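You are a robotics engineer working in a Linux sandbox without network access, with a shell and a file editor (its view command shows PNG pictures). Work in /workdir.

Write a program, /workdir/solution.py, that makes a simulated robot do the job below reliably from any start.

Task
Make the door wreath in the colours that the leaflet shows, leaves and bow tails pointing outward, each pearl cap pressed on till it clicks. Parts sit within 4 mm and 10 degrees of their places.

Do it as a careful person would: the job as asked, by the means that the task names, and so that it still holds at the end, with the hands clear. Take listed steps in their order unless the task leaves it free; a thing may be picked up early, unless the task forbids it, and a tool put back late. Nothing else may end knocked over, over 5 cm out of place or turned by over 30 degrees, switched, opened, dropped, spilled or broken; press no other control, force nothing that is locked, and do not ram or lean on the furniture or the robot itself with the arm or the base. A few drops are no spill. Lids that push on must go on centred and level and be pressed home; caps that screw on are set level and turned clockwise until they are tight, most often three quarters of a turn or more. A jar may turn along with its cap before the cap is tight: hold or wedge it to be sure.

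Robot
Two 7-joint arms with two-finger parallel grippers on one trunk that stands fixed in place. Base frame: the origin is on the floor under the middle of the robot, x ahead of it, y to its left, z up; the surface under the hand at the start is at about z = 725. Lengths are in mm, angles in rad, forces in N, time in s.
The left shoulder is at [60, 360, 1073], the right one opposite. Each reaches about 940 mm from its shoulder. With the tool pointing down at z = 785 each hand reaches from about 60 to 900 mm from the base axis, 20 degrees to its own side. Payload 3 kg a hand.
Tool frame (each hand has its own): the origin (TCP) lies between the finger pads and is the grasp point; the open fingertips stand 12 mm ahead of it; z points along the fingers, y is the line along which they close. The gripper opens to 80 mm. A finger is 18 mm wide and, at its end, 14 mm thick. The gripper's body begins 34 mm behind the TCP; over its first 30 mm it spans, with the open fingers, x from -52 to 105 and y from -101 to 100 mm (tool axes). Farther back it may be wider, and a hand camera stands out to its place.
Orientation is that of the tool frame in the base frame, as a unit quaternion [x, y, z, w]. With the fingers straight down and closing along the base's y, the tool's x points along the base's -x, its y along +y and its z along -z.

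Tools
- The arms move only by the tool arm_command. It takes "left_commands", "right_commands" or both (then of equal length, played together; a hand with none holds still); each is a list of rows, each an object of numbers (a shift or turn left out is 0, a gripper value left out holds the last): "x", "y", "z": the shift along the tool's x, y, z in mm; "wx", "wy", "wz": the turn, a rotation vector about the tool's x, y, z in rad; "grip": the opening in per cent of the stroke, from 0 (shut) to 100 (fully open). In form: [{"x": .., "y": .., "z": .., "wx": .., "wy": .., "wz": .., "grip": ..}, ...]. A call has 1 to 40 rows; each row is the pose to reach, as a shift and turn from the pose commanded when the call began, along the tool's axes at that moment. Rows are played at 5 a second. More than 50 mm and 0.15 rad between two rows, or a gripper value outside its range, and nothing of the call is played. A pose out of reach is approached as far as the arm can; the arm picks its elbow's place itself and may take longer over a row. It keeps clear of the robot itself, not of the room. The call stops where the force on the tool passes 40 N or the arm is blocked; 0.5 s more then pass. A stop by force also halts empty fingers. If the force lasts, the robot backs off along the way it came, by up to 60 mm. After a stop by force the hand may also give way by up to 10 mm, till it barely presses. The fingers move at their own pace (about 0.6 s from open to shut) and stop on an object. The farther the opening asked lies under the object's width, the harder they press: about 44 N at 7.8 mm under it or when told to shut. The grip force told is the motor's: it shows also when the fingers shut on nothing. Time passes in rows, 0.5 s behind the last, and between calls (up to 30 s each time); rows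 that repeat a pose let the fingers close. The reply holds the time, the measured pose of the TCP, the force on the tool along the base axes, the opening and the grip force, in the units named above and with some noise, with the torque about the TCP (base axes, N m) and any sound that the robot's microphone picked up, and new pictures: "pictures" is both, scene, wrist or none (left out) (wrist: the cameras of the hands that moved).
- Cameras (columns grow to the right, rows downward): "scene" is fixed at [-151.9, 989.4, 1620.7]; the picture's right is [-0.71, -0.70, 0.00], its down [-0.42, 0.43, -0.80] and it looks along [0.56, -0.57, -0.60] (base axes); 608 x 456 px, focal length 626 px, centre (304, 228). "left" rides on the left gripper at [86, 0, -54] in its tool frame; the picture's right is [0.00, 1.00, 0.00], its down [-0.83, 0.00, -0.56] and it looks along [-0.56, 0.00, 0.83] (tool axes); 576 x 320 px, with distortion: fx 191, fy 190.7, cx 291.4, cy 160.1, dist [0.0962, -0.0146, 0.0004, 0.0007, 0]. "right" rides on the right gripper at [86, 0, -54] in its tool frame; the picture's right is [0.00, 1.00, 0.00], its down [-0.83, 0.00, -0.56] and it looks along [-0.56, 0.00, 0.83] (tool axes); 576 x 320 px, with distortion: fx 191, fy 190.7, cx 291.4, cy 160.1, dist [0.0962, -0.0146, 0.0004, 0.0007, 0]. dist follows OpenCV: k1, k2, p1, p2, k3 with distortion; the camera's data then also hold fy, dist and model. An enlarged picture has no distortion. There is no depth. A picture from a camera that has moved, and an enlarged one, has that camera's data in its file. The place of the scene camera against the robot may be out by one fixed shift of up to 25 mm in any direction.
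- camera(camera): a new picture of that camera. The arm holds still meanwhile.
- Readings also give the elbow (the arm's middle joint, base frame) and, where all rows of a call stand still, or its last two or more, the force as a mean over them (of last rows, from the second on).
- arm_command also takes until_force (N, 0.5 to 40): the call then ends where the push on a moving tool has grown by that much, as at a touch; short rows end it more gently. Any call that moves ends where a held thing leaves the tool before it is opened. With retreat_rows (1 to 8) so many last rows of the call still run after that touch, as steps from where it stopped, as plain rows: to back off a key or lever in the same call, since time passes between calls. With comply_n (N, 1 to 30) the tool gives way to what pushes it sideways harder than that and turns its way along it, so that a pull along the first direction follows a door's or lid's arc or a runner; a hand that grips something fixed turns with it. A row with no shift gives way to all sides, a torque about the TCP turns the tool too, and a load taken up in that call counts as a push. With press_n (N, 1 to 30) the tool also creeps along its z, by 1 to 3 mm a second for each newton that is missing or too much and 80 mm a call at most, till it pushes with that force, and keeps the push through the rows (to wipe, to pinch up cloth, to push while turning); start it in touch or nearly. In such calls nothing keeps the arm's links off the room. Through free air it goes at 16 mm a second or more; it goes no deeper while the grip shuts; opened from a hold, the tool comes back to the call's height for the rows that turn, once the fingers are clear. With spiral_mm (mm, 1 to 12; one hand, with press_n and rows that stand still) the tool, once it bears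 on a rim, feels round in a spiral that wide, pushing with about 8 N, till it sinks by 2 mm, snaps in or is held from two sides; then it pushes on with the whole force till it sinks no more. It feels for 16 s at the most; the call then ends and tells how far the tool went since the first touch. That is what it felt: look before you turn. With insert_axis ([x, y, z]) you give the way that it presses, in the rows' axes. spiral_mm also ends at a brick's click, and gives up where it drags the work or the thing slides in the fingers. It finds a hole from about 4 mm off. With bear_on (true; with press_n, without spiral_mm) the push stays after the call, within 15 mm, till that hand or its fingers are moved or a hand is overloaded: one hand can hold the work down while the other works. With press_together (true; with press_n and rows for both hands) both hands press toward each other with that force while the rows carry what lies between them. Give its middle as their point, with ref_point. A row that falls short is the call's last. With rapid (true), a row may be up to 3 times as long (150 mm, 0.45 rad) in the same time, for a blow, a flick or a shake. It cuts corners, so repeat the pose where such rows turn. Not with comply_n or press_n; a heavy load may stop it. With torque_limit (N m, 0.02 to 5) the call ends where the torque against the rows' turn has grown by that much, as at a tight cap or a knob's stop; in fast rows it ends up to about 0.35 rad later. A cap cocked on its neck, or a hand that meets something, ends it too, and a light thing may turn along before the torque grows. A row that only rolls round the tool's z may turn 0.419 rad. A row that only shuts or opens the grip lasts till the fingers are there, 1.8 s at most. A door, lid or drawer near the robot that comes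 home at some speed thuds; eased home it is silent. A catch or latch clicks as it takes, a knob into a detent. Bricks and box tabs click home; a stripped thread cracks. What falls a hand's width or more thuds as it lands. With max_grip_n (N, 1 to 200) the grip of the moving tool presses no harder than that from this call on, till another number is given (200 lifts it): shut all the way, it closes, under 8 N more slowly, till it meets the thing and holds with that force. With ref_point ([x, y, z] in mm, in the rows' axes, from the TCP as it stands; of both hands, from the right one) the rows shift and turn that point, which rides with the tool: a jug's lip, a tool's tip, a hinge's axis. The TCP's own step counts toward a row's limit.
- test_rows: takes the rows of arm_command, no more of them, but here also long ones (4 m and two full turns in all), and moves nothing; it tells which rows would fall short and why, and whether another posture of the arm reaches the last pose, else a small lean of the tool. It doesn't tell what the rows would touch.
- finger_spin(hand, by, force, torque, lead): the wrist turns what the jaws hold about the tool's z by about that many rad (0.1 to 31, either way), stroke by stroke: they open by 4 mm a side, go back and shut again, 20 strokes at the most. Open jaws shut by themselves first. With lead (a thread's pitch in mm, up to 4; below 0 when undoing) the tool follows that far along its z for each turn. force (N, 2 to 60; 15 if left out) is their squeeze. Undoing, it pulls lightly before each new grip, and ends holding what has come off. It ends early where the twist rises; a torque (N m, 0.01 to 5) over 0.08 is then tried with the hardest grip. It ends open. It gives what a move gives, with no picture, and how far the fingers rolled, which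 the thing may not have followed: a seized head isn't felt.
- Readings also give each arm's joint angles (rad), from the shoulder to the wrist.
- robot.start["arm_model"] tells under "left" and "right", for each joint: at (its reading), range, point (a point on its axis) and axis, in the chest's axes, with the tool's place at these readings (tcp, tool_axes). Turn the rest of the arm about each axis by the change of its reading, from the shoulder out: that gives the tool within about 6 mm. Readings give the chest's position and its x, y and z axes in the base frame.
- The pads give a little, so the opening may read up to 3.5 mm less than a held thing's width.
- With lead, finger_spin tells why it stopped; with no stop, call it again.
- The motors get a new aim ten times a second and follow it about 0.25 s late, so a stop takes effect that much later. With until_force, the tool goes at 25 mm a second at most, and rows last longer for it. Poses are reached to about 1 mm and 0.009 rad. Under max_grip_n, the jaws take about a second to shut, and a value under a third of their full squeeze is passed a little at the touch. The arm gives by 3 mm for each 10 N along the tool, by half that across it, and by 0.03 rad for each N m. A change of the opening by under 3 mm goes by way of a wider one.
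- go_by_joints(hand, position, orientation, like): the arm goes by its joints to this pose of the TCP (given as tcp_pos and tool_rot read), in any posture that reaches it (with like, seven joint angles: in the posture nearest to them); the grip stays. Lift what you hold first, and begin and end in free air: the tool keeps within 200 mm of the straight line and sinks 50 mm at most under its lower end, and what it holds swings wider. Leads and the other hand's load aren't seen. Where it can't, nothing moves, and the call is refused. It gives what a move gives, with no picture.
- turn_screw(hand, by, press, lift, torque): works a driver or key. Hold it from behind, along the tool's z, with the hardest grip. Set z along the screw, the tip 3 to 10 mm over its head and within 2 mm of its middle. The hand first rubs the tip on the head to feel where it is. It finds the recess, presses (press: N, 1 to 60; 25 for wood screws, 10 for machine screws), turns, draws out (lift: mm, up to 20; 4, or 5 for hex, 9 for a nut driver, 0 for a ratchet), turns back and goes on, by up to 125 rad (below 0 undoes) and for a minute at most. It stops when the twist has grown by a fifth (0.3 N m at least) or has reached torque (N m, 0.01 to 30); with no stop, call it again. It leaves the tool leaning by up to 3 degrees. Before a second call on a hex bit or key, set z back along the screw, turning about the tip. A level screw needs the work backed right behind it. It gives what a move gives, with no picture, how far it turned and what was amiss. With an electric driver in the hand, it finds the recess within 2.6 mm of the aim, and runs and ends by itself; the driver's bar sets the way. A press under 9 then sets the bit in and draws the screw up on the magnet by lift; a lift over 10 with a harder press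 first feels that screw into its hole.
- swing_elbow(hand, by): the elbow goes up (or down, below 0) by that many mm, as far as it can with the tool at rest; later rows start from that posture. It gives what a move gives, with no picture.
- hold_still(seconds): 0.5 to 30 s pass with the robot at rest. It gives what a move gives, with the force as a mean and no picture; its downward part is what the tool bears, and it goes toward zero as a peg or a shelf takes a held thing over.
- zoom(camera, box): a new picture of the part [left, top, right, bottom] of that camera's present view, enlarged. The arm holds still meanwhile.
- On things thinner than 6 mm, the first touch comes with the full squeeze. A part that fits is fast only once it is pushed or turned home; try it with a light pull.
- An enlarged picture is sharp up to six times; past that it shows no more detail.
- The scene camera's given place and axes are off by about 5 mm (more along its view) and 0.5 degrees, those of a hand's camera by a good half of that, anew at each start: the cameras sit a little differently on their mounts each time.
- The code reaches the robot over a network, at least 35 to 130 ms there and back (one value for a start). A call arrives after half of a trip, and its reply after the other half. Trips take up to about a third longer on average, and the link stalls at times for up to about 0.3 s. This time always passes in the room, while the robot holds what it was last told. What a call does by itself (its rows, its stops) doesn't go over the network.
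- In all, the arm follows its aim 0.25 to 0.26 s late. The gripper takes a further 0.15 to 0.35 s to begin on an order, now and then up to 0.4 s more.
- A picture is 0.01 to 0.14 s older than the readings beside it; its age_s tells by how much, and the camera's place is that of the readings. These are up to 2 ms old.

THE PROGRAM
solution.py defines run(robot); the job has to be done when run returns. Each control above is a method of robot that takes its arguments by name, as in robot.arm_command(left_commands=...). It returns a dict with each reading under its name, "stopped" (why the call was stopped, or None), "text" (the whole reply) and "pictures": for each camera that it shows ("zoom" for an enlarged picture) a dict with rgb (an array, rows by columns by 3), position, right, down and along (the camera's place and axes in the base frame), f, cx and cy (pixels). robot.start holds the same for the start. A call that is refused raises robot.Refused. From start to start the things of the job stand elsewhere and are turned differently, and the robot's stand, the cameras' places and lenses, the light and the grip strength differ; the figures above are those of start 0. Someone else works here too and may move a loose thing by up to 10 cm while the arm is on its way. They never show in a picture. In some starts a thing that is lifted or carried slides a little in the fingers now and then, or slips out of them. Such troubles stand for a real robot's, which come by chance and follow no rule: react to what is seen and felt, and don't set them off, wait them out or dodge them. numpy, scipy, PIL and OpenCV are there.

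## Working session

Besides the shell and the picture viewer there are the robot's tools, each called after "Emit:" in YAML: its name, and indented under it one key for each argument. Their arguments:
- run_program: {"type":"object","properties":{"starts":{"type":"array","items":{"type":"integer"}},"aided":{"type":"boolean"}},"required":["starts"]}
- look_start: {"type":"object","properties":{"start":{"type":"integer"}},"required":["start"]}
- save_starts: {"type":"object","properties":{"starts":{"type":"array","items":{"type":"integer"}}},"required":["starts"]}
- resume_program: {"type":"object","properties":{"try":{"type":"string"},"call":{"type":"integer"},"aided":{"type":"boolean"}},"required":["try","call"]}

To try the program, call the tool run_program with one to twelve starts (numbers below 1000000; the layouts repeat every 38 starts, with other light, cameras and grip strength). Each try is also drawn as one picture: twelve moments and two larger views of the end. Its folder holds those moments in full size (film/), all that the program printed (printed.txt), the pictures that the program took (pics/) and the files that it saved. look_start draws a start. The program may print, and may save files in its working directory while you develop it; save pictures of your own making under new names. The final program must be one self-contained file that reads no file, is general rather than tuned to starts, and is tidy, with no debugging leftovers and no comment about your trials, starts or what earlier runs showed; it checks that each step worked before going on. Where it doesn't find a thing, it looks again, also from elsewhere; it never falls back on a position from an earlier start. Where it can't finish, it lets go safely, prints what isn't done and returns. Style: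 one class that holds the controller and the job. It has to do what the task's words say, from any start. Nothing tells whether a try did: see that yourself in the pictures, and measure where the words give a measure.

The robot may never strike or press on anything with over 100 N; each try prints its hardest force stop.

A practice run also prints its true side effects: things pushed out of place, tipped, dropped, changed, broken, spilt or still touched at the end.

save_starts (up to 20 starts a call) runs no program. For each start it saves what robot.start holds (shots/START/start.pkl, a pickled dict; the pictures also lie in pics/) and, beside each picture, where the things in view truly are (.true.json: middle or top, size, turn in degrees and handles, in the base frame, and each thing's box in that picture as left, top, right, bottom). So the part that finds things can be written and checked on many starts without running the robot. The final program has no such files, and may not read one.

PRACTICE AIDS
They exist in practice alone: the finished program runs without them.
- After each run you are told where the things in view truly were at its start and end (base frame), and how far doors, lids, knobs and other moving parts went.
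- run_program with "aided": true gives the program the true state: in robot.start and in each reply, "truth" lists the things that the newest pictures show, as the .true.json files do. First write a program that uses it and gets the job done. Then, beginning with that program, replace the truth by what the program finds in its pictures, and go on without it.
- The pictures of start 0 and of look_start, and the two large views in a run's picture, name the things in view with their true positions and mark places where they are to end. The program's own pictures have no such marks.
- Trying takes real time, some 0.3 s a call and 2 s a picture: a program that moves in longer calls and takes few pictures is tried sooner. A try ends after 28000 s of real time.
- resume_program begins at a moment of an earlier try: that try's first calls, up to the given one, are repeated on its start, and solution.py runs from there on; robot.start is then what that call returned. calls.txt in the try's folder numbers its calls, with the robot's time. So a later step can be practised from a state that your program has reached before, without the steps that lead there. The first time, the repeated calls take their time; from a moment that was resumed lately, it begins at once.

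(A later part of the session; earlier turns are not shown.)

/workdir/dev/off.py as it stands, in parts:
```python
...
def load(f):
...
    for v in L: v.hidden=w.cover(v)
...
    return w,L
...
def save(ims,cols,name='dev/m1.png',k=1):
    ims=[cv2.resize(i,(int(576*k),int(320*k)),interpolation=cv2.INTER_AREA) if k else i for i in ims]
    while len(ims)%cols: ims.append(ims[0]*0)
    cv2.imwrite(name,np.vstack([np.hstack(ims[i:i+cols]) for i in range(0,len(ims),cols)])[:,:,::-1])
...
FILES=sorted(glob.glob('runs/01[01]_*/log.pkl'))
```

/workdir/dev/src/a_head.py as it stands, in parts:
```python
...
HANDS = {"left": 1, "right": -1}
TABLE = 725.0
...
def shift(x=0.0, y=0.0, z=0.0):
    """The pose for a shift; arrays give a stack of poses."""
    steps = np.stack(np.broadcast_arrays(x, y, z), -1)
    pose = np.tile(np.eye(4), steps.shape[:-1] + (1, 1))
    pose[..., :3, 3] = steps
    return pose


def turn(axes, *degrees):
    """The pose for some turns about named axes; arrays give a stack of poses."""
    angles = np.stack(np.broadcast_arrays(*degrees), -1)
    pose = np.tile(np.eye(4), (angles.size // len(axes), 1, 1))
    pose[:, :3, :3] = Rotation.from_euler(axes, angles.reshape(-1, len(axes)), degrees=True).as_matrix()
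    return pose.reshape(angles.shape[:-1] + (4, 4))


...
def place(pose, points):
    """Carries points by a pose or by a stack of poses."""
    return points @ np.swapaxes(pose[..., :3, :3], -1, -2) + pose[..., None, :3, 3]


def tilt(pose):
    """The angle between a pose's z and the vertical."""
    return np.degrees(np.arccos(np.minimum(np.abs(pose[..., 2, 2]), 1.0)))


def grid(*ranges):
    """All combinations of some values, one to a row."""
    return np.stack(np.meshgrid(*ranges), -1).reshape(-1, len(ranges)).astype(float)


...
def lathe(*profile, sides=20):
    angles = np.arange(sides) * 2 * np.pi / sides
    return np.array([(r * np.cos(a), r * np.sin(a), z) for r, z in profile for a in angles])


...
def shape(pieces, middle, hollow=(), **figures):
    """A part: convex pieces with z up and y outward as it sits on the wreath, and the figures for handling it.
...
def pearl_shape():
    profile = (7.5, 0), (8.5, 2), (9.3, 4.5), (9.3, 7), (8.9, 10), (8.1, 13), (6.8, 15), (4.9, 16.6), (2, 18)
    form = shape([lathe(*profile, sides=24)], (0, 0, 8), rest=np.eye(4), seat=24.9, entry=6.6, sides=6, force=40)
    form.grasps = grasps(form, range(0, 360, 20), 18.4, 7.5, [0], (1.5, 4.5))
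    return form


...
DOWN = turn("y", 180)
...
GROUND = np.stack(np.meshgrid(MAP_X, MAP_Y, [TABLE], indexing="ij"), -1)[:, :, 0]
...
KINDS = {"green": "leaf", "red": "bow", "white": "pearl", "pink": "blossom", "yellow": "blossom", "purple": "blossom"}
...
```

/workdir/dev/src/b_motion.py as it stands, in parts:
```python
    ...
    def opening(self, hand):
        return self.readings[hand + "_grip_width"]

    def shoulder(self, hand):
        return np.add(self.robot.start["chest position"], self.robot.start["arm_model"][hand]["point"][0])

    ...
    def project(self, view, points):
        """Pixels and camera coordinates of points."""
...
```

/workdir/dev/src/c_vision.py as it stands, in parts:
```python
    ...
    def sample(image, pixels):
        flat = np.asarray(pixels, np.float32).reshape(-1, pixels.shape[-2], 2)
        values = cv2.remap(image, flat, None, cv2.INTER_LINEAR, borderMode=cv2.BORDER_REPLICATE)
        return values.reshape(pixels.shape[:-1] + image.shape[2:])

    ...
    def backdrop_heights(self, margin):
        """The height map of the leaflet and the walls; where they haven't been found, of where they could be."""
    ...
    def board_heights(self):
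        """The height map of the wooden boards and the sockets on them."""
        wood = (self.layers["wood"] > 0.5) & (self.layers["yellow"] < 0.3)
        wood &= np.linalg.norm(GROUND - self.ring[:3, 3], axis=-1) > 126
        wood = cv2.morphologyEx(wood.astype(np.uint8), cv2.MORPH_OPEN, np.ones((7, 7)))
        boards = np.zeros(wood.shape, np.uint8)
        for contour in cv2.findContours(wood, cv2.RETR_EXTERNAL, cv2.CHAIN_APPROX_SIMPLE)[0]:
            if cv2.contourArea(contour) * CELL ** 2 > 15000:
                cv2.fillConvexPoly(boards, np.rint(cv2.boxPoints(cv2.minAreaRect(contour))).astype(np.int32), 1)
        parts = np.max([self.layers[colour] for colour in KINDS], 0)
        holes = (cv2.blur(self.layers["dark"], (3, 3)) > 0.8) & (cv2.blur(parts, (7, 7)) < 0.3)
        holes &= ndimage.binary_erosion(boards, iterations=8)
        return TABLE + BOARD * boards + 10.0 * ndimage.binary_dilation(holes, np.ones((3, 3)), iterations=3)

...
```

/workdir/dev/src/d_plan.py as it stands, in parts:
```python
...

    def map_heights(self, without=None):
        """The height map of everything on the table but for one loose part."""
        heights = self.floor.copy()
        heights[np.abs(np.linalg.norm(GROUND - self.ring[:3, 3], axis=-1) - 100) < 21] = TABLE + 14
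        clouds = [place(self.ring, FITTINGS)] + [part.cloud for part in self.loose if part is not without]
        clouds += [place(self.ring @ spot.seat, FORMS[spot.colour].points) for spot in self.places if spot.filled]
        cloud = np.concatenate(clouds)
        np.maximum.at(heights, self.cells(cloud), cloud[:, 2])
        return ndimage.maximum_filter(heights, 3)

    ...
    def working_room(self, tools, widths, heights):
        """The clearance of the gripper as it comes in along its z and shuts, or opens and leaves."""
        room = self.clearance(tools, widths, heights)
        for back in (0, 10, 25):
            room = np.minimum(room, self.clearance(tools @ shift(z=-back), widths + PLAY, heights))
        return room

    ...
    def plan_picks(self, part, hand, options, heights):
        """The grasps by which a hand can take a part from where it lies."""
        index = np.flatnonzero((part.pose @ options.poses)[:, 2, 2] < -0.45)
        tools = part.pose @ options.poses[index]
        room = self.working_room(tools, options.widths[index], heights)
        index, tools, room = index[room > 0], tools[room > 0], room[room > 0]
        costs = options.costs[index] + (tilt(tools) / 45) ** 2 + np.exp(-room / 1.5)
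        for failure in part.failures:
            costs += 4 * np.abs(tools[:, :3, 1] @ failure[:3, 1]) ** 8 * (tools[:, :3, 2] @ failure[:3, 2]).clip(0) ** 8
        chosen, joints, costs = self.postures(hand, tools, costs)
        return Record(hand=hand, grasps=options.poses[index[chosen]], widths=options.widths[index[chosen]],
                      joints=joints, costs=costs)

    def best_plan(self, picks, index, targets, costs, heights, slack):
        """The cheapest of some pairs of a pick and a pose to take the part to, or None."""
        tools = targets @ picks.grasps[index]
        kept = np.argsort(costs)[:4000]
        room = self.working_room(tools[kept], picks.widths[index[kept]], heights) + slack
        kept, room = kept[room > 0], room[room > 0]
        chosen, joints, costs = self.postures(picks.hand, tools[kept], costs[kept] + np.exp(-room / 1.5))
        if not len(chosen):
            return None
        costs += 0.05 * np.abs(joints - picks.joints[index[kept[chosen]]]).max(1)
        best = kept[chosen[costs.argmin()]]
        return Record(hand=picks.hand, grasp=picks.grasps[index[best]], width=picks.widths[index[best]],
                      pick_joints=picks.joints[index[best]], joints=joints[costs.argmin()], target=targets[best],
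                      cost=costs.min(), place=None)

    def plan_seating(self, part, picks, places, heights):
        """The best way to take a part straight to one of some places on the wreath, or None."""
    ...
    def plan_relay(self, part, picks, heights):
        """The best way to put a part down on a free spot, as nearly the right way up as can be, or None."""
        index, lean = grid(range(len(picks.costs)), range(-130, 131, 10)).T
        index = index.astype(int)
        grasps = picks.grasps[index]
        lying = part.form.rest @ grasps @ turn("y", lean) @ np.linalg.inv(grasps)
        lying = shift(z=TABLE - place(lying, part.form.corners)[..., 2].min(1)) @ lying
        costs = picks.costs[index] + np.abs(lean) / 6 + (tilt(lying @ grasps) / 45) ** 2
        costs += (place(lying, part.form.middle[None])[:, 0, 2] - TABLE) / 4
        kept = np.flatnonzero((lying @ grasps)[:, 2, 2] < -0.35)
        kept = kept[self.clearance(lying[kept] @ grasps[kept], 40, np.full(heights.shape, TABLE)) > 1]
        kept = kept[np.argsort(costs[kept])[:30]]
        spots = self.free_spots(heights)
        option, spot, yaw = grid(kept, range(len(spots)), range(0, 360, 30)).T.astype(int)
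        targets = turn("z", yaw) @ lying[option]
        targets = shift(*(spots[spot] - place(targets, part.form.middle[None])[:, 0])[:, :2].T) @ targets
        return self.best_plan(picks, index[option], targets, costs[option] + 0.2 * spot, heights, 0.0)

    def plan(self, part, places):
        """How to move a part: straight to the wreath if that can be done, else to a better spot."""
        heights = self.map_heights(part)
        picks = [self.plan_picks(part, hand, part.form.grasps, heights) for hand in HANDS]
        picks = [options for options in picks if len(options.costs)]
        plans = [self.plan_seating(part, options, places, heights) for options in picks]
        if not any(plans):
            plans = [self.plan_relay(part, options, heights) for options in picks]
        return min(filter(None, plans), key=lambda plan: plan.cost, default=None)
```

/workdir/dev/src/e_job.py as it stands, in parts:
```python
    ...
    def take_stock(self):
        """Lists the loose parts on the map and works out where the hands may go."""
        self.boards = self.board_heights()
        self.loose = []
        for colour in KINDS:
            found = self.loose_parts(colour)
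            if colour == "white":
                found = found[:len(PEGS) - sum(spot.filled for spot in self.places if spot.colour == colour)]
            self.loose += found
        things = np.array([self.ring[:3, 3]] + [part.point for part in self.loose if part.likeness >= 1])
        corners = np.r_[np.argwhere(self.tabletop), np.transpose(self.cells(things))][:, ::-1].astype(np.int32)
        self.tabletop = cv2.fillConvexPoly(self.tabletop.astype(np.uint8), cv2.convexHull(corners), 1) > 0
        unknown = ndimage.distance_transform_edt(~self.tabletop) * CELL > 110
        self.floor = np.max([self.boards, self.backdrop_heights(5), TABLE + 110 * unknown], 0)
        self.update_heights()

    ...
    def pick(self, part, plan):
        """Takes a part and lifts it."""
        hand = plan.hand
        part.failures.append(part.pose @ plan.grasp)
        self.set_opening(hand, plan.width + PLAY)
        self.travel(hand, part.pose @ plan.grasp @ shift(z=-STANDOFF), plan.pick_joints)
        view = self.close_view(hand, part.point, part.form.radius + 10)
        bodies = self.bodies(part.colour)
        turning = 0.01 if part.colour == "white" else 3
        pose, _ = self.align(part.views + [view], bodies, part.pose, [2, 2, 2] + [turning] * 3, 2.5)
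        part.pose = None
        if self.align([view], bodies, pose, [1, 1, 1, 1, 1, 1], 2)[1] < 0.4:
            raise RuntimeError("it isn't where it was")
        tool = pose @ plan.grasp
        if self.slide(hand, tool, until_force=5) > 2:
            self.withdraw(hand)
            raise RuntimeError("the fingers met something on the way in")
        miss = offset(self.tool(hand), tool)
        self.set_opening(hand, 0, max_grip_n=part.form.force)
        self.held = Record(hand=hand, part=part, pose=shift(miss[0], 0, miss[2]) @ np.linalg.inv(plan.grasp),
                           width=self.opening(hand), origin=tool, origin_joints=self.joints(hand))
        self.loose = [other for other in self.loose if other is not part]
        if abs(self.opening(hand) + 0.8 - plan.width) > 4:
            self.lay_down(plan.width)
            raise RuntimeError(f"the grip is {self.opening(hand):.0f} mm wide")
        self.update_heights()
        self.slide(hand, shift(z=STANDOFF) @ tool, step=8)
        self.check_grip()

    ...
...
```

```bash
        """Opens the fingers and draws them back."""
        hand, self.held = self.held.hand, None
        self.set_opening(hand, width + PLAY - 2)
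        self.withdraw(hand)

    def lay_down(self, width):
        """Leaves the held part loose where it is."""
        part = self.held.part
        self.loose.append(part)
        self.set_pose(part, self.tool(self.held.hand) @ self.held.pose)
        part.pose = None
        self.let_go(width)

    def put_down(self, tool, joints):
        """Sets the held part on the table."""
        hand = self.held.hand
        self.travel(hand, shift(z=STANDOFF) @ tool, joints)
        self.check_grip()
        self.slide(hand, shift(z=6) @ tool, until_force=5)
        self.slide(hand, shift(z=-1) @ tool, step=1, until_force=3)
        self.check_grip()
        self.lay_down(self.held.width)

    def measure_held(self):
        """Measures how the part sits in the fingers."""
        held, form = self.held, self.held.part.form
        view = self.close_view(held.hand, place(self.tool(held.hand) @ held.pose, form.middle[None])[0], form.radius + 8)
        view.hidden = self.cover(view)
        spread = [1.5, 0.3, 1.5, 1, 0.01 if held.part.colour == "white" else 6, 1]
        fits = []
        for pitch in (0, -20, 20):
            fits.append(self.align([view], self.held_bodies(), view.tool @ turn("y", pitch), spread, 6))
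            if fits[-1][1] > 0.6:
                break
        pose, share = max(fits, key=lambda fit: fit[1])
        if share < 0.45:
            raise RuntimeError("it can't be made out in the fingers")
        held.pose = np.linalg.inv(view.tool) @ pose @ held.pose

    def press(self, hand, limit, unloaded):
        """Pushes down in small steps until something snaps or the load is reached, then takes the load off."""
        load = 0.0
        for _ in range(16):
            if self.heard("snap") or load > limit:
                break
            self.slide(hand, shift(z=-0.7) @ self.aims[hand])
            load = self.readings[hand + "_contact_force"][2] - unloaded
        self.slide(hand, shift(z=max(load - 2, 0) / 4) @ self.aims[hand])

    def heard(self, sound):
        return any(sound in line for line in self.sounds)

    def insert(self, plan):
        """Takes the held part over its place, lines it up by sight, and lowers it by feel until it is home."""
        hand, form, spot = plan.hand, self.held.part.form, plan.place
        seat = np.linalg.inv(self.ring) @ plan.target
        self.travel(hand, shift(z=HOVER) @ plan.target @ plan.grasp, plan.joints)
        for nudge in ((0, 0), (0, 0), (0, 1.5), (0, -1.5), (1.5, 0), (-1.5, 0)):
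            self.check_grip()
            self.measure_held()
            self.follow_ring([self.close_view(hand, (self.ring @ seat)[:3, 3], 65)])
            unloaded = self.readings[hand + "_contact_force"][2]
            home = self.ring @ shift(*nudge) @ seat @ np.linalg.inv(self.held.pose)
            if self.working_room(home[None], np.array([plan.width]), self.map_heights())[0] < -3:
                raise RuntimeError("it has slid too far in the fingers")
            self.swing(hand, shift(z=form.entry + 4) @ home)
            self.sounds.clear()
            if self.slide(hand, shift(z=1.5) @ home, step=1.2, until_force=4) < 2:
                break
            self.slide(hand, shift(z=HOVER) @ home)
        else:
            raise RuntimeError("it doesn't go in")
        self.check_grip()
        self.press(hand, 17 if spot.colour == "white" else 5, unloaded)
        part = self.held.part
        self.lay_down(self.held.width)
        return part

    def confirm(self, hand, part, spot):
        """Checks in a picture that a part just set down sits in its place; if not, it stays a loose part."""
        view = self.close_view(hand, part.point, 60)
        turning = 0.01 if part.colour == "white" else 5
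        pose, share = self.align([view], self.bodies(part.colour), self.ring @ spot.seat, [2, 2, 2] + [turning] * 3, 5)
        if share < 0.45 or not self.sits_at(spot, pose):
            raise RuntimeError("it doesn't sit in its place")
        self.fill(spot, part)

    def fill(self, spot, part):
        spot.filled = True
        self.loose = [other for other in self.loose if other is not part]
        self.update_heights()

    # ---- the job ----

    def free_places(self, colour):
        """The places of a colour that are still to be filled; a pearl goes only on top of a blossom."""
        bare = [spot.step for spot in self.places if not spot.filled and KINDS[spot.colour] == "blossom"]
        return [spot for spot in self.places
                if spot.colour == colour and not spot.filled and not (colour == "white" and spot.step in bare)]

    def get_ready(self):
        """Empties the hands and renews whatever isn't known any more."""
        if self.held and self.opening(self.held.hand) < self.held.width / 2:
            self.held, self.map_is_fresh = None, False
        if self.held:
            self.put_down(self.held.origin, self.held.origin_joints)
        if not self.map_is_fresh:
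            self.survey()
        if not self.calibrated:
            self.calibrate_cameras()
        if not self.ring_measured:
            self.measure_ring()
        if not self.places:
            self.read_leaflet()

    def move_a_part(self, colour):
        """Takes one loose part of a colour to the wreath, or a step nearer to it."""
        places = self.free_places(colour)
        parts = [part for part in self.loose if part.colour == colour]
        part = min(parts, key=lambda part: (len(part.failures), np.linalg.norm(part.point - self.ring[:3, 3])), default=None)
        if part is None or (part.pose is None and not self.locate(part)):
            self.map_is_fresh = False
            raise RuntimeError("none is where it was expected")
        for spot in places:
            if self.sits_at(spot, part.pose):
                return self.fill(spot, part)
        plan = self.plan(part, places)
        if plan is None:
            part.failures.append(np.eye(4))
            raise RuntimeError("no hand can take it")
        self.pick(part, plan)
        if plan.place is None:
            self.put_down(plan.target @ plan.grasp, plan.joints)
            part.failures = []
        else:
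            self.insert(plan)
            self.confirm(plan.hand, part, plan.place)

    def attempt(self, name, action):
        """Runs an action with the hands free and the map in order; tells whether it went well."""
        try:
            self.get_ready()
            action()
            return True
        except (RuntimeError, self.robot.Refused) as trouble:
            print(f"{name}: {trouble}")
            return False

    def make_wreath(self):
        if any(self.attempt("getting ready", lambda: None) for _ in range(4)):
            for colour in dict.fromkeys(spot.colour for spot in self.places):
                for _ in range(3 * len(self.free_places(colour)) + 8):
                    if self.free_places(colour):
                        self.attempt(f"{colour} {KINDS[colour]}", lambda: self.move_a_part(colour))
        self.attempt("clearing the hands", lambda: [self.park(hand) for hand in HANDS])
        missing = [f"{spot.colour} {KINDS[spot.colour]}" for spot in self.places if not spot.filled]
        print("Not done: " + (", ".join(missing) or "anything") if missing or not self.places else "The wreath is done.")


def run(robot):
    WreathMaker(robot).make_wreath()
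E
cat > dev/src/a_init.py <<'E'


class WreathMaker:
    """The robot's controller and the job."""

    def __init__(self, robot):
        self.robot = robot
        self.readings = dict(robot.start)
        self.sounds = []
        self.aims = {hand: self.tool(hand) for hand in HANDS}
        self.parked = dict.fromkeys(HANDS, False)
        self.held = None
        self.mount_errors = {hand: np.zeros(6) for hand in HANDS}
        self.white_balance = {}
        self.surveys, self.overviews, self.layers = 0, [], {}
        self.ring = self.leaflet = self.wall = None
        self.map_is_fresh = self.calibrated = self.ring_measured = False
        self.loose, self.places = [], []
        self.tabletop = np.zeros(GROUND.shape[:2], bool)
        self.boards = self.floor = self.heights = np.maximum(self.backdrop_heights(0), TABLE + 110)

E
sed -i 's/^HUES = {"green"/FITTINGS = filled([piece for piece, _ in ring_bodies()] + [HANGER])\nHUES = {"green"/' dev/src/a_head.py
cat > dev/build.py <<'E'
import sys
def source(): return ''.join(open(f'/workdir/dev/src/{n}.py').read()+('\n' if n[0] in 'bcd' else '') for n in('a_head','a_init','b_motion','c_vision','d_plan','e_job'))
if __name__=='__main__':
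    s=source()
    if len(sys.argv)>1: s+=open('/workdir/dev/trace.py').read()
    open('/workdir/solution.py','w').write(s);compile(s,'s','exec');print(len(s.splitlines()),'lines')
E
cat > dev/off.py <<'E'
import sys,pickle,glob,time,types
import numpy as np,cv2
sys.path.insert(0,'/workdir/dev')
from build import source
np.set_printoptions(suppress=True,precision=2,linewidth=200)
S=types.ModuleType('S');exec(compile(source(),'/workdir/solution.py','exec'),S.__dict__)
START=pickle.load(open('/workdir/shots/0/start.pkl','rb'))
def blank(): return S.WreathMaker(types.SimpleNamespace(start=START))
def load(f):
    L=pickle.load(open(f,'rb'));w=blank()
    for v in L: v.hidden=w.cover(v)
    w.overviews=[v for v in L if v.tag=='survey'];w.balance_colours();w.ring,w.mount_errors=pickle.load(open(f[:-7]+'cal.pkl','rb'));w.draw_layers();w.find_backdrop()
    return w,L
def show(w,v,bodies,reach=1.5):
    im=v.rgb.copy();e=w.edges(v,bodies,reach)
    for p,f,g in zip(w.project(v,e.points)[0],e.found,e.gaps): cv2.circle(im,tuple(int(round(x)) for x in p),1,(0,255,255) if f and abs(g)<.7 else (255,0,255),-1)
    return im
def save(ims,cols,name='dev/m1.png',k=1):
    ims=[cv2.resize(i,(int(576*k),int(320*k)),interpolation=cv2.INTER_AREA) if k else i for i in ims]
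    while len(ims)%cols: ims.append(ims[0]*0)
    cv2.imwrite(name,np.vstack([np.hstack(ims[i:i+cols]) for i in range(0,len(ims),cols)])[:,:,::-1])
def yaw(T): return round(float(np.degrees(np.arctan2(T[1,0],T[0,0]))),2)
FILES=sorted(glob.glob('runs/01[01]_*/log.pkl'))
E
cat > dev/t_plan.py <<'E'
import sys;sys.path.insert(0,'dev')
t0=__import__('time').time()
from off import *
from lay import things
print('import',time.time()-t0,{k:len(f.grasps.poses) for k,f in S.SHAPES.items()})
COL={'leaf':'green','ribb':'red','pear':'white','pink':'pink','yell':'yellow','purp':'purple'}
for f in FILES:
    w,L=load(f);w.take_stock();n=int(f.split('start')[1][:-8])
    print(f,[w.blossom_order(v) for v in L if v.tag=='leafletz'],[sum(p.colour==c for p in w.loose) for c in S.KINDS])
    wanted=[("green",s) for s in S.SOCKETS]+[(['pink','yellow','purple'][abs(s)//2-1],s) for s in S.PEGS]+[("white",s) for s in S.PEGS]+[("red",0)]
    w.places=[S.Record(colour=c,step=s,seat=S.fitting(s)@S.shift(z=S.FORMS[c].seat),filled=False) for c,s in wanted]
    T=things(n);out=[]
    for c in('green','pink','yellow','purple','white','red'):
        for p in sorted([p for p in w.loose if p.colour==c],key=lambda p:np.linalg.norm(p.point-w.ring[:3,3])):
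            t=min([t for t in T if COL.get(t['name'][:4])==c]+[dict(centre=[0,0,0])],key=lambda t:np.linalg.norm(p.point-t['centre']))
            if np.linalg.norm(p.point-t['centre'])>20: t=dict(centre=np.r_[p.point[:2],w.boards[w.cells(p.point)].clip(0,733)+9],yaw=0)
            R=S.turn('z',t['yaw']+{'red':180,'green':0}.get(c,30))@p.form.rest;pts=p.form.corners;mid=(pts.min(0)+pts.max(0))/2
            pose=S.shift(*(t['centre']-S.place(R,mid[None])[0]))@R;w.set_pose(p,pose)
            t0=time.time();pl=w.plan(p,w.free_places(c));s=c[0]+':'
            for k in range(3):
                if pl is None: s+='NONE%s'%p.point.round();break
                s+='%s%s(%.1f,%.0f/%.0f)'%(pl.hand[0],pl.place.step if pl.place else 'R',pl.cost,S.tilt(p.pose@pl.grasp),S.tilt(pl.target@pl.grasp))
                if pl.place: break
                w.set_pose(p,pl.target);pl=w.plan(p,w.free_places(c))
            w.fill(pl.place if pl and pl.place else w.free_places(c)[0],p);out.append(s+('%.0fs'%(time.time()-t0) if time.time()-t0>4 else ''))
    print('  ',' '.join(out),flush=True)
E
python dev/build.py; python dev/t_plan.py
```

```text
1278 lines
import 1.1568622589111328 {'leaf': 1166, 'bow': 440, 'blossom': 1104, 'pearl': 1656}
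runs/010_start20/log.pkl [['pink', 'yellow', 'purple'], ['pink', 'yellow', 'purple']] [6, 1, 6, 2, 2, 2]
   g:r1(0.3,18/5) g:r-3(0.4,18/5) g:l-5(0.4,18/5) g:NONE[ 881. -303.  736.] g:r5(0.4,18/5) g:r3(1.3,3/20) p:l-2(0.1,0/0) p:r2(0.1,0/0) y:l-4(0.1,0/0) y:l4(0.2,0/0) p:l-6(0.1,0/0) p:l6(2.0,20/20) w:l-2(0.2,0/0) w:r2(0.2,0/0) w:l-4(0.2,0/0) w:NONE[790. 449. 733.] w:l-6(0.2,0/0) w:l6(0.5,5/5) r:r0(0.3,0/0)
runs/010_start23/log.pkl [['pink', 'yellow', 'purple'], ['pink', 'yellow', 'purple']] [6, 1, 6, 2, 2, 2]
   g:r5(0.4,18/5) g:l3(0.4,18/5) g:r-5(0.6,18/5) g:r-3(3.6,25/10) g:r-1(4.0,7/30) g:rR(6.5,27/27)rR(2.9,2/2)rR(2.9,2/2)7s p:l2(3.0,25/25) p:l-2(1.6,20/20) y:l-4(0.2,0/0) y:l4(0.1,0/0) p:l-6(0.1,0/0) p:l6(0.1,0/0) w:l-4(0.2,0/0) w:l6(0.2,0/0) w:NONE[657. 364. 741.] w:l-6(0.2,0/0) w:l4(0.2,0/0) w:NONE[884. 851. 741.] r:rR(4.4,0/0)lR(4.3,0/0)lR(4.3,0/0)5s
runs/010_start5/log.pkl [['pink', 'yellow', 'purple'], ['pink', 'yellow', 'purple']] [6, 1, 6, 2, 2, 2]
   g:r-3(0.4,18/5) g:r1(0.5,18/5) g:r3(0.4,18/5) g:r-1(0.5,18/5) g:r5(0.4,18/5) g:r-5(0.6,13/10) p:l-2(0.1,0/0) p:l2(0.2,0/0) y:l-4(0.1,0/0) y:r4(0.1,0/0) p:r6(0.1,0/0) p:l-6(0.1,0/0) w:l-2(0.2,0/0) w:l-6(0.2,0/0) w:l6(0.4,5/5) w:l4(0.8,10/10) w:NONE[855. 319. 733.] w:l-4(0.4,0/0) r:l0(0.1,0/0)
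runs/011_start1/log.pkl [['pink', 'yellow', 'purple'], ['pink', 'yellow', 'purple']] [6, 1, 6, 2, 2, 2]
   g:r3(0.3,18/5) g:l5(0.4,18/5) g:r-3(0.9,8/15) g:l-5(0.4,18/5) g:r-1(0.4,18/5) g:r1(4.8,30/20) p:l2(0.1,0/0) p:l-2(0.4,5/5) y:l-4(0.1,0/0) y:l4(0.1,0/0) p:l-6(0.1,0/0) p:l6(0.4,0/0) w:l-2(0.2,0/0) w:l6(0.2,0/0) w:NONE[645. 378. 741.] w:l-4(0.2,0/0) w:lR(4.6,30/30)l4(0.2,0/0) w:l-6(0.2,0/0) r:r0(0.1,0/0)
runs/011_start11/log.pkl [['pink', 'yellow', 'purple'], ['pink', 'yellow', 'purple']] [6, 1, 6, 2, 2, 2]
   g:l5(0.3,18/5) g:l-5(0.4,18/5) g:r1(0.3,18/5) g:r-1(0.4,18/5) g:r3(0.5,18/5) g:r-3(0.8,18/5) p:r2(0.1,0/0) p:l-2(0.1,0/0) y:l-4(0.1,0/0) y:l4(0.1,0/0) p:l-6(0.1,0/0) p:l6(2.1,20/20) w:r2(0.2,0/0) w:r-2(0.2,0/0) w:l-4(0.2,0/0) w:l4(0.2,0/0) w:l-6(0.2,0/0) w:l6(0.2,0/0) r:r0(0.1,0/0)
runs/011_start19/log.pkl [['pink', 'yellow', 'purple'], ['pink', 'yellow', 'purple']] [6, 1, 6, 2, 2, 2]
   g:r3(1.1,8/15) g:l-1(0.3,18/5) g:r1(0.5,18/5) g:r5(1.2,8/15) g:r-3(1.9,3/20) g:r-5(3.5,7/30) p:l2(0.7,5/5) p:l-2(0.2,0/0) y:lR(5.8,45/45)l-4(0.1,0/0) y:l4(0.1,0/0) p:l-6(0.1,0/0) p:l6(0.4,5/5) w:l-4(0.2,0/0) w:l-2(0.2,0/0) w:l2(0.2,0/0) w:l-6(0.2,0/0) w:l4(0.2,0/0) w:l6(0.4,5/5) r:r0(0.2,0/0)
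runs/011_start27/log.pkl [['pink', 'yellow', 'purple'], ['pink', 'yellow', 'purple']] [6, 1, 6, 2, 2, 2]
   g:l-5(0.4,18/5) g:r-1(0.4,18/5) g:l5(0.4,18/5) g:r-3(0.5,18/5) g:r1(0.4,18/5) g:r3(3.3,7/30) p:l2(0.2,5/5) p:l-2(0.1,0/0) y:l-4(0.1,0/0) y:l4(0.6,5/5) p:l6(0.1,0/0) p:l-6(0.1,0/0) w:l2(0.2,0/0) w:r-4(0.2,0/0) w:r-2(0.2,0/0) w:r-6(0.4,5/5) w:l6(0.2,0/0) w:l4(0.2,0/0) r:NONE[ 858. -150.  742.]
runs/011_start30/log.pkl [['pink', 'yellow', 'purple'], ['pink', 'yellow', 'purple']] [6, 1, 6, 2, 2, 2]
   g:l5(0.4,18/5) g:r-5(0.4,18/5) g:r-3(3.5,25/10) g:r3(3.6,25/10) g:NONE[ 891. -121.  736.] g:rR(2.9,2/2)lR(2.9,2/2)lR(2.9,2/2)6s p:l-2(0.6,10/10) p:l2(1.5,20/20) y:l4(0.4,0/0) y:l-4(0.4,5/5) p:l6(0.1,0/0) p:l-6(0.1,0/0) w:r-6(0.2,0/0) w:l6(0.2,0/0) w:NONE[780. 326. 733.] w:l4(0.2,0/0) w:l-4(0.2,0/0) w:l-2(0.8,10/10) r:rR(4.3,0/0)rR(4.3,0/0)rR(4.3,0/0)5s
runs/011_start34/log.pkl [['pink', 'yellow', 'purple'], ['pink', 'yellow', 'purple']] [6, 1, 6, 2, 2, 2]
   g:r1(0.4,18/5) g:r-3(3.4,25/10) g:r-1(0.5,18/5) g:r5(0.9,18/5) g:r3(0.9,8/15) g:r-5(1.5,8/15) p:l-2(0.1,0/0) p:l2(0.2,0/0) y:l-4(0.1,0/0) y:l4(0.7,10/10) p:l-6(0.1,0/0) p:l6(0.3,0/0) w:r-2(0.2,0/0) w:l6(0.2,0/0) w:NONE[568. 460. 741.] w:l-6(0.2,0/0) w:l-4(2.8,25/25) w:l4(0.2,0/0) r:r0(0.1,0/0)
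runs/011_start35/log.pkl [['pink', 'yellow', 'purple'], ['pink', 'yellow', 'purple']] [6, 1, 6, 2, 2, 2]
   g:l5(0.3,18/5) g:l-5(0.4,18/5) g:NONE[ 886. -198.  736.] g:r-1(0.3,18/5) g:r3(0.9,18/5) g:rR(2.9,2/2)l-3(0.7,18/5) p:l2(0.1,0/0) p:l-2(0.1,0/0) y:l-4(0.1,0/0) y:l4(0.1,0/0) p:l-6(0.1,0/0) p:l6(0.5,5/5) w:l-2(0.2,0/0) w:r2(0.2,0/0) w:l6(1.2,15/15) w:l-4(0.2,0/0) w:l-6(0.2,0/0) w:l4(0.2,0/0) r:r0(0.4,5/5)
runs/011_start9/log.pkl [['pink', 'yellow', 'purple'], ['pink', 'yellow', 'purple']] [6, 1, 6, 2, 2, 2]
   g:l5(0.3,18/5) g:r-1(0.9,8/15) g:r1(0.4,18/5) g:r3(0.4,18/5) g:r-3(1.1,13/10) g:r-5(2.1,2/25) p:r-2(0.1,0/0) p:l2(2.3,20/20) y:l4(0.1,0/0) y:l-4(0.1,0/0) p:l-6(0.1,0/0) p:l6(0.5,10/10) w:l-2(0.2,0/0) w:r2(0.2,0/0) w:l-4(0.3,0/0) w:NONE[507. 491. 733.] w:NONE[653. 535. 741.] w:l-6(0.2,0/0) r:r0(0.1,0/0)
```

```bash
cd /workdir; cat > dev/t_floor.py <<'E'
import sys;sys.path.insert(0,'dev')
from off import *
ims=[]
for f in [FILES[i] for i in(0,1,3,10)]:
    w,L=load(f);w.take_stock()
    im=np.zeros(S.GROUND.shape,np.uint8);near=np.full(S.GROUND.shape[:2],np.inf)
    for v in w.overviews:
        px,seen=w.project(v,S.GROUND+[0,0,8]);sh=(seen[...,2]>0)&(np.abs(px[...,0]-288)<280)&(np.abs(px[...,1]-105)<100);d=np.where(sh,np.linalg.norm(seen,axis=-1),np.inf);b=d<near;near[b]=d[b];im[b]=w.sample(v.rgb,px)[b]
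    im=cv2.resize(im,None,fx=2,fy=2);B=cv2.resize(w.boards,None,fx=2,fy=2,interpolation=0)
    for lv,col in((726,(0,255,255)),(734,(255,0,0))): cv2.drawContours(im,cv2.findContours((B>lv).astype(np.uint8),1,1)[0],-1,col,1)
    im=im[::-1,::-1][250:-200,290:-190];ims.append(np.hstack([im[:,:480],im[:,-480:]]))
save(ims,2,k=0)
E
python dev/t_floor.py
```

```text
(no output)
```

View /workdir/dev/m1.png

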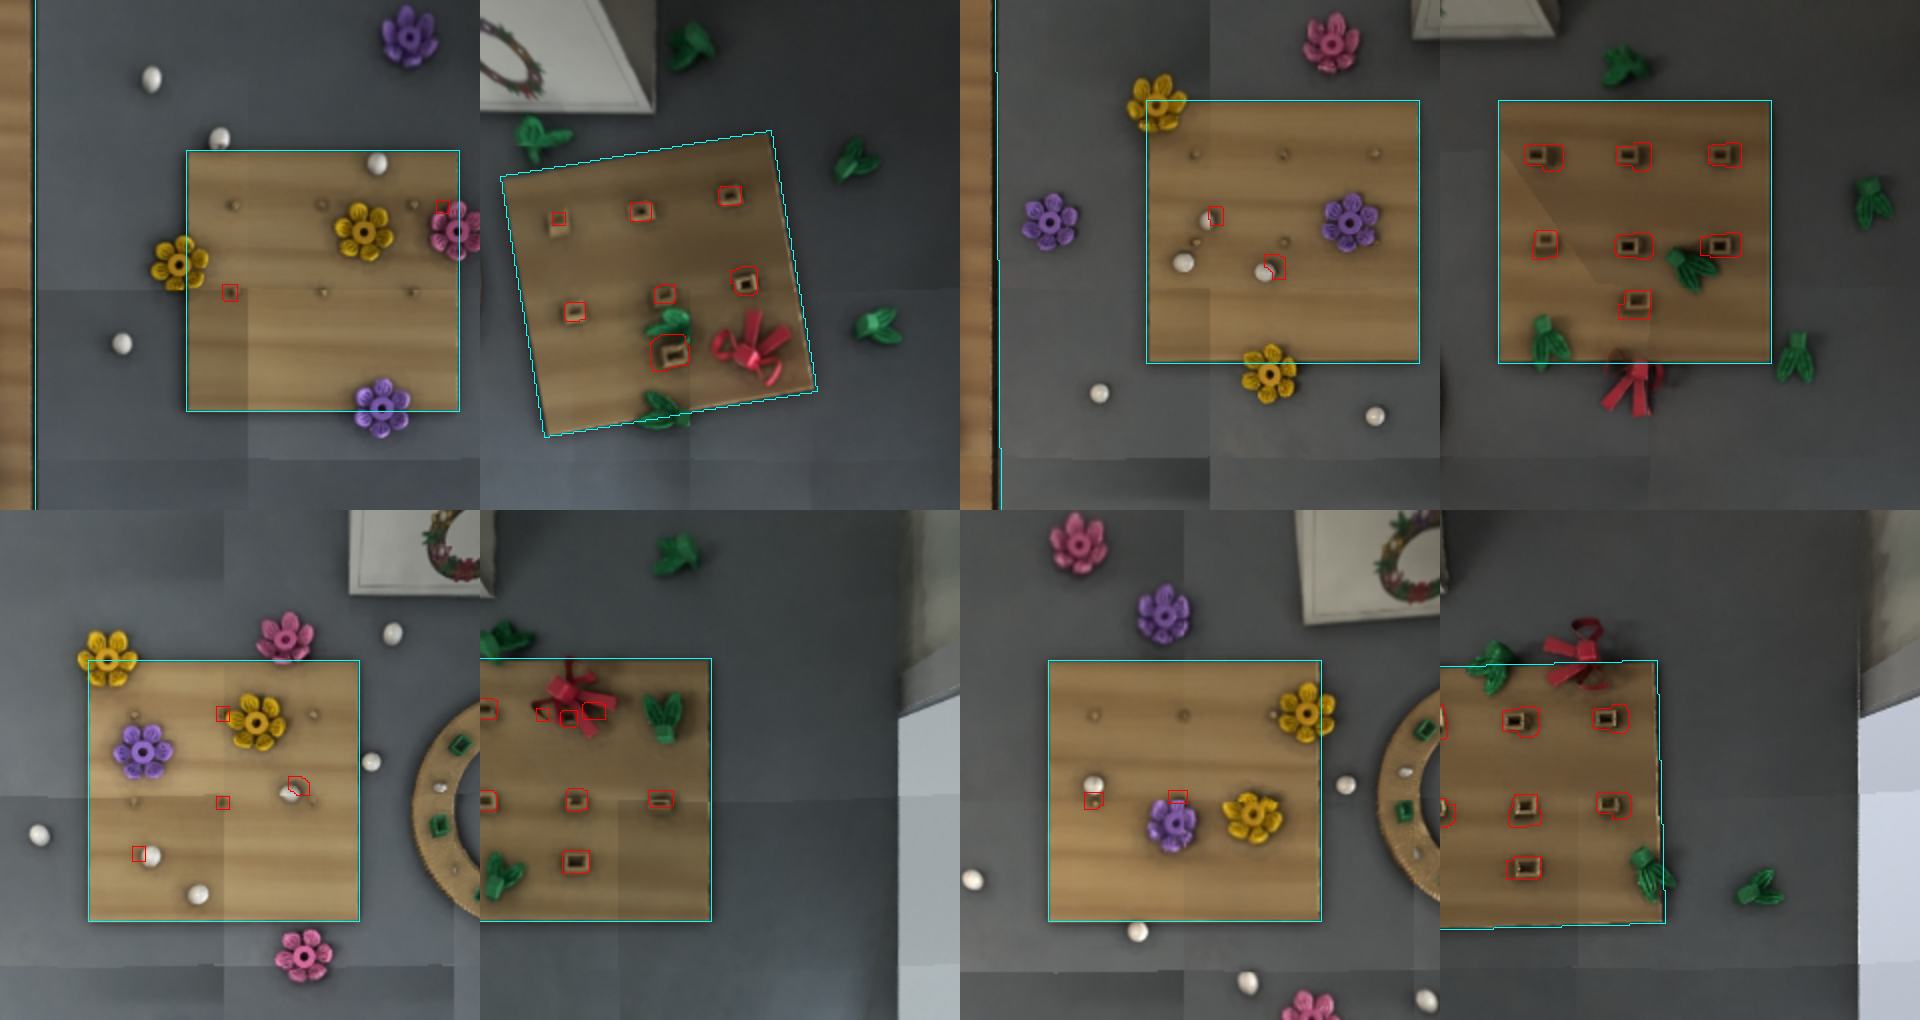

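```bash
cd /workdir; python - <<'E'
def sub(p,*pairs):
    s=open(p).read()
    for a,b in zip(pairs[::2],pairs[1::2]):
        assert a in s,a
        s=s.replace(a,b)
    open(p,'w').write(s)
sub('dev/src/a_head.py','18.4, 7.5, [0], (1.5, 4.5))','18.4, 7.5, (-4, 0, 4), (1.5, 4.5, -2))','range(0, 360, 20), 18.4','range(0, 360, 30), 18.4')
sub('dev/src/c_vision.py','''        parts = np.max([self.layers[colour] for colour in KINDS], 0)
        holes = (cv2.blur(self.layers["dark"], (3, 3)) > 0.8) & (cv2.blur(parts, (7, 7)) < 0.3)
        holes &= ndimage.binary_erosion(boards, iterations=8)
''','''        parts = np.max([self.layers[colour] for colour in KINDS if colour != "white"], 0)
        holes = (cv2.blur(self.layers["dark"], (3, 3)) > 0.8) & (cv2.blur(parts, (7, 7)) < 0.15)
        holes &= ndimage.binary_erosion(boards, iterations=8) & (ndimage.maximum_filter(self.layers["white"], 13) < 1.3)
''')
sub('dev/src/e_job.py','''things = np.array([self.ring[:3, 3]] + [part.point for part in self.loose if part.likeness >= 1])''','''things = np.vstack([place(self.ring, lathe((120, 0)))] + [part.point for part in self.loose if part.likeness >= 1])''',
'''        self.floor = np.max([self.boards, self.backdrop_heights(5), TABLE + 110 * unknown], 0)''','''        self.surroundings = np.maximum(self.backdrop_heights(5), TABLE + 110 * unknown)''',
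'''        if abs(self.opening(hand) + 0.8 - plan.width) > 4:''','''        if self.opening(hand) < 3 or (plan.place and abs(self.opening(hand) + 0.8 - plan.width) > 4):''')
sub('dev/src/a_init.py','self.boards = self.floor = self.heights','self.boards = self.surroundings = self.heights')
sub('dev/src/d_plan.py','''    def map_heights(self, without=None):
        """The height map of everything on the table but for one loose part."""
        heights = self.floor.copy()
''','''    def map_heights(self, without=None, boards_up_to=np.inf):
        """The height map of everything on the table but for one loose part."""
        heights = np.maximum(self.surroundings, np.minimum(self.boards, boards_up_to))
''','''        """The grasps by which a hand can take a part from where it lies."""
        index = np.flatnonzero((part.pose @ options.poses)[:, 2, 2] < -0.45)
        tools = part.pose @ options.poses[index]
        room = self.working_room(tools, options.widths[index], heights)
        index, tools, room = index[room > 0], tools[room > 0], room[room > 0]
        costs = options.costs[index] + (tilt(tools) / 45) ** 2 + np.exp(-room / 1.5)
''','''        """The grasps by which a hand can take a part from where it lies.

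        The boards are mapped only roughly, so a grasp that seems to touch them is merely a worse one.
        """
        index = np.flatnonzero((part.pose @ options.poses)[:, 2, 2] < -0.45)
        tools = part.pose @ options.poses[index]
        clear = self.working_room(tools, options.widths[index], self.map_heights(part, part.cloud[:, 2].min())) > 0
        index, tools = index[clear], tools[clear]
        room = self.working_room(tools, options.widths[index], heights)
        costs = options.costs[index] + (tilt(tools) / 45) ** 2 + np.exp(-room.clip(0) / 1.5) + np.sqrt(-room.clip(max=0)) * 2
''','''    def best_plan(''','''    def rough_grasps(self, part, hand):
        """Grasps that only serve to fetch a part: from the arm's side, across whatever comes between the pads."""
        outward = part.point - self.shoulder(hand)
        swerve, lean, flip, back, lift = grid(range(-45, 46, 15), (10, 25, 35, 45), (0, 180), range(-15, 30, 5), (2, 6, 11)).T
        tools = shift(*part.point[:2], part.cloud[:, 2].min()) @ turn("z", np.degrees(np.arctan2(*outward[1::-1])) + swerve)
        tools = tools @ shift(-back, 0, lift + 9 * np.sin(np.radians(lean))) @ turn("y", -lean) @ DOWN @ turn("z", flip)
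        tools = tools @ shift(z=-12)
        seen = place(np.linalg.inv(tools), part.cloud)
        between = (np.abs(seen[..., 0]) < 9.5) & (seen[..., 2] < 12)
        contacts = []
        for side in (-1, 1):
            weights = np.exp(side * seen[..., 1]) * between + 1e-40
            contacts.append(np.einsum("nk,nkj->nj", weights / weights.sum(1, keepdims=True), seen))
        middles, spans = (contacts[0] + contacts[1]) / 2, contacts[1] - contacts[0]
        skew = np.hypot(spans[:, 0], spans[:, 2]) / np.maximum(spans[:, 1], 1)
        at_edge = sum(np.maximum(np.abs(contact[:, [0, 2]] - [0, 3]) - 6, 0).sum(1) for contact in contacts)
        costs = 2 + 8 * skew ** 2 + at_edge / 3 + np.abs(back) / 20
        good = (between.sum(1) > 40) & (spans[:, 1] > 8) & (spans[:, 1] < 64) & (skew < 0.5) & (at_edge < 9)
        poses = np.linalg.inv(part.pose) @ tools[good] @ shift(y=middles[good, 1])
        return Record(poses=poses, widths=spans[good, 1] + 2, costs=costs[good])

    def best_plan(''','''        picks = [options for options in picks if len(options.costs)]
        plans = [self.plan_seating(part, options, places, heights) for options in picks]
        if not any(plans):
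            plans = [self.plan_relay(part, options, heights) for options in picks]
''','''        plans = [self.plan_seating(part, options, places, heights) for options in picks if len(options.costs)]
        if not any(plan and plan.cost < 5 for plan in plans):
            picks += [self.plan_picks(part, hand, self.rough_grasps(part, hand), heights) for hand in HANDS]
            plans += [self.plan_relay(part, options, heights) for options in picks if len(options.costs)]
''','''        kept = kept[np.argsort(costs[kept])[:30]]
''','''        kept = kept[np.argsort(costs[kept])[:30]]
        if not len(kept):
            return None
''')
open('dev/ed.py','w').write('''def sub(p,*pairs):
    p='/workdir/dev/src/'+p+'.py';s=open(p).read()
    for a,b in zip(pairs[::2],pairs[1::2]):
        assert a in s,a
        s=s.replace(a,b)
    open(p,'w').write(s)
def between(p,a,b,new):
    p='/workdir/dev/src/'+p+'.py';s=open(p).read();i=s.index(a);j=s.index(b,i) if b else len(s)
    open(p,'w').write(s[:i]+new+s[j:])
''')
E
sed -i "s/out.append(s+/(pl is None or pl.cost>2.5 or 'R' in s) and out.append(s+/; s/    print(f,\[w.blossom.*/    print(f[5:-8],end='')/" dev/t_plan.py; python dev/t_plan.py
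```

```text
import 0.8746652603149414 {'leaf': 1166, 'bow': 440, 'blossom': 1104, 'pearl': 4968}
010_start20   g:rR(8.2,25/25)r-1(0.4,18/5)
010_start23   g:r-5(3.5,25/10) g:r-3(4.0,27/15) p:l-2(3.0,25/25) w:NONE[884. 851. 741.]
010_start5   w:l4(3.9,25/25)
011_start1   g:r1(4.8,30/20)
011_start11   
011_start19   g:r-5(3.5,7/30) y:lR(5.2,25/25)l-4(0.1,0/0)
011_start27   g:r3(3.3,7/30) r:rR(7.7,10/10)l0(0.1,0/0)
011_start30   g:rR(7.2,35/35)r-1(0.4,18/5)
011_start34   g:r-3(3.4,25/10)
011_start35   g:rR(6.6,25/25)l3(0.4,18/5) g:rR(2.9,2/2)l-3(0.7,18/5)
011_start9   
```

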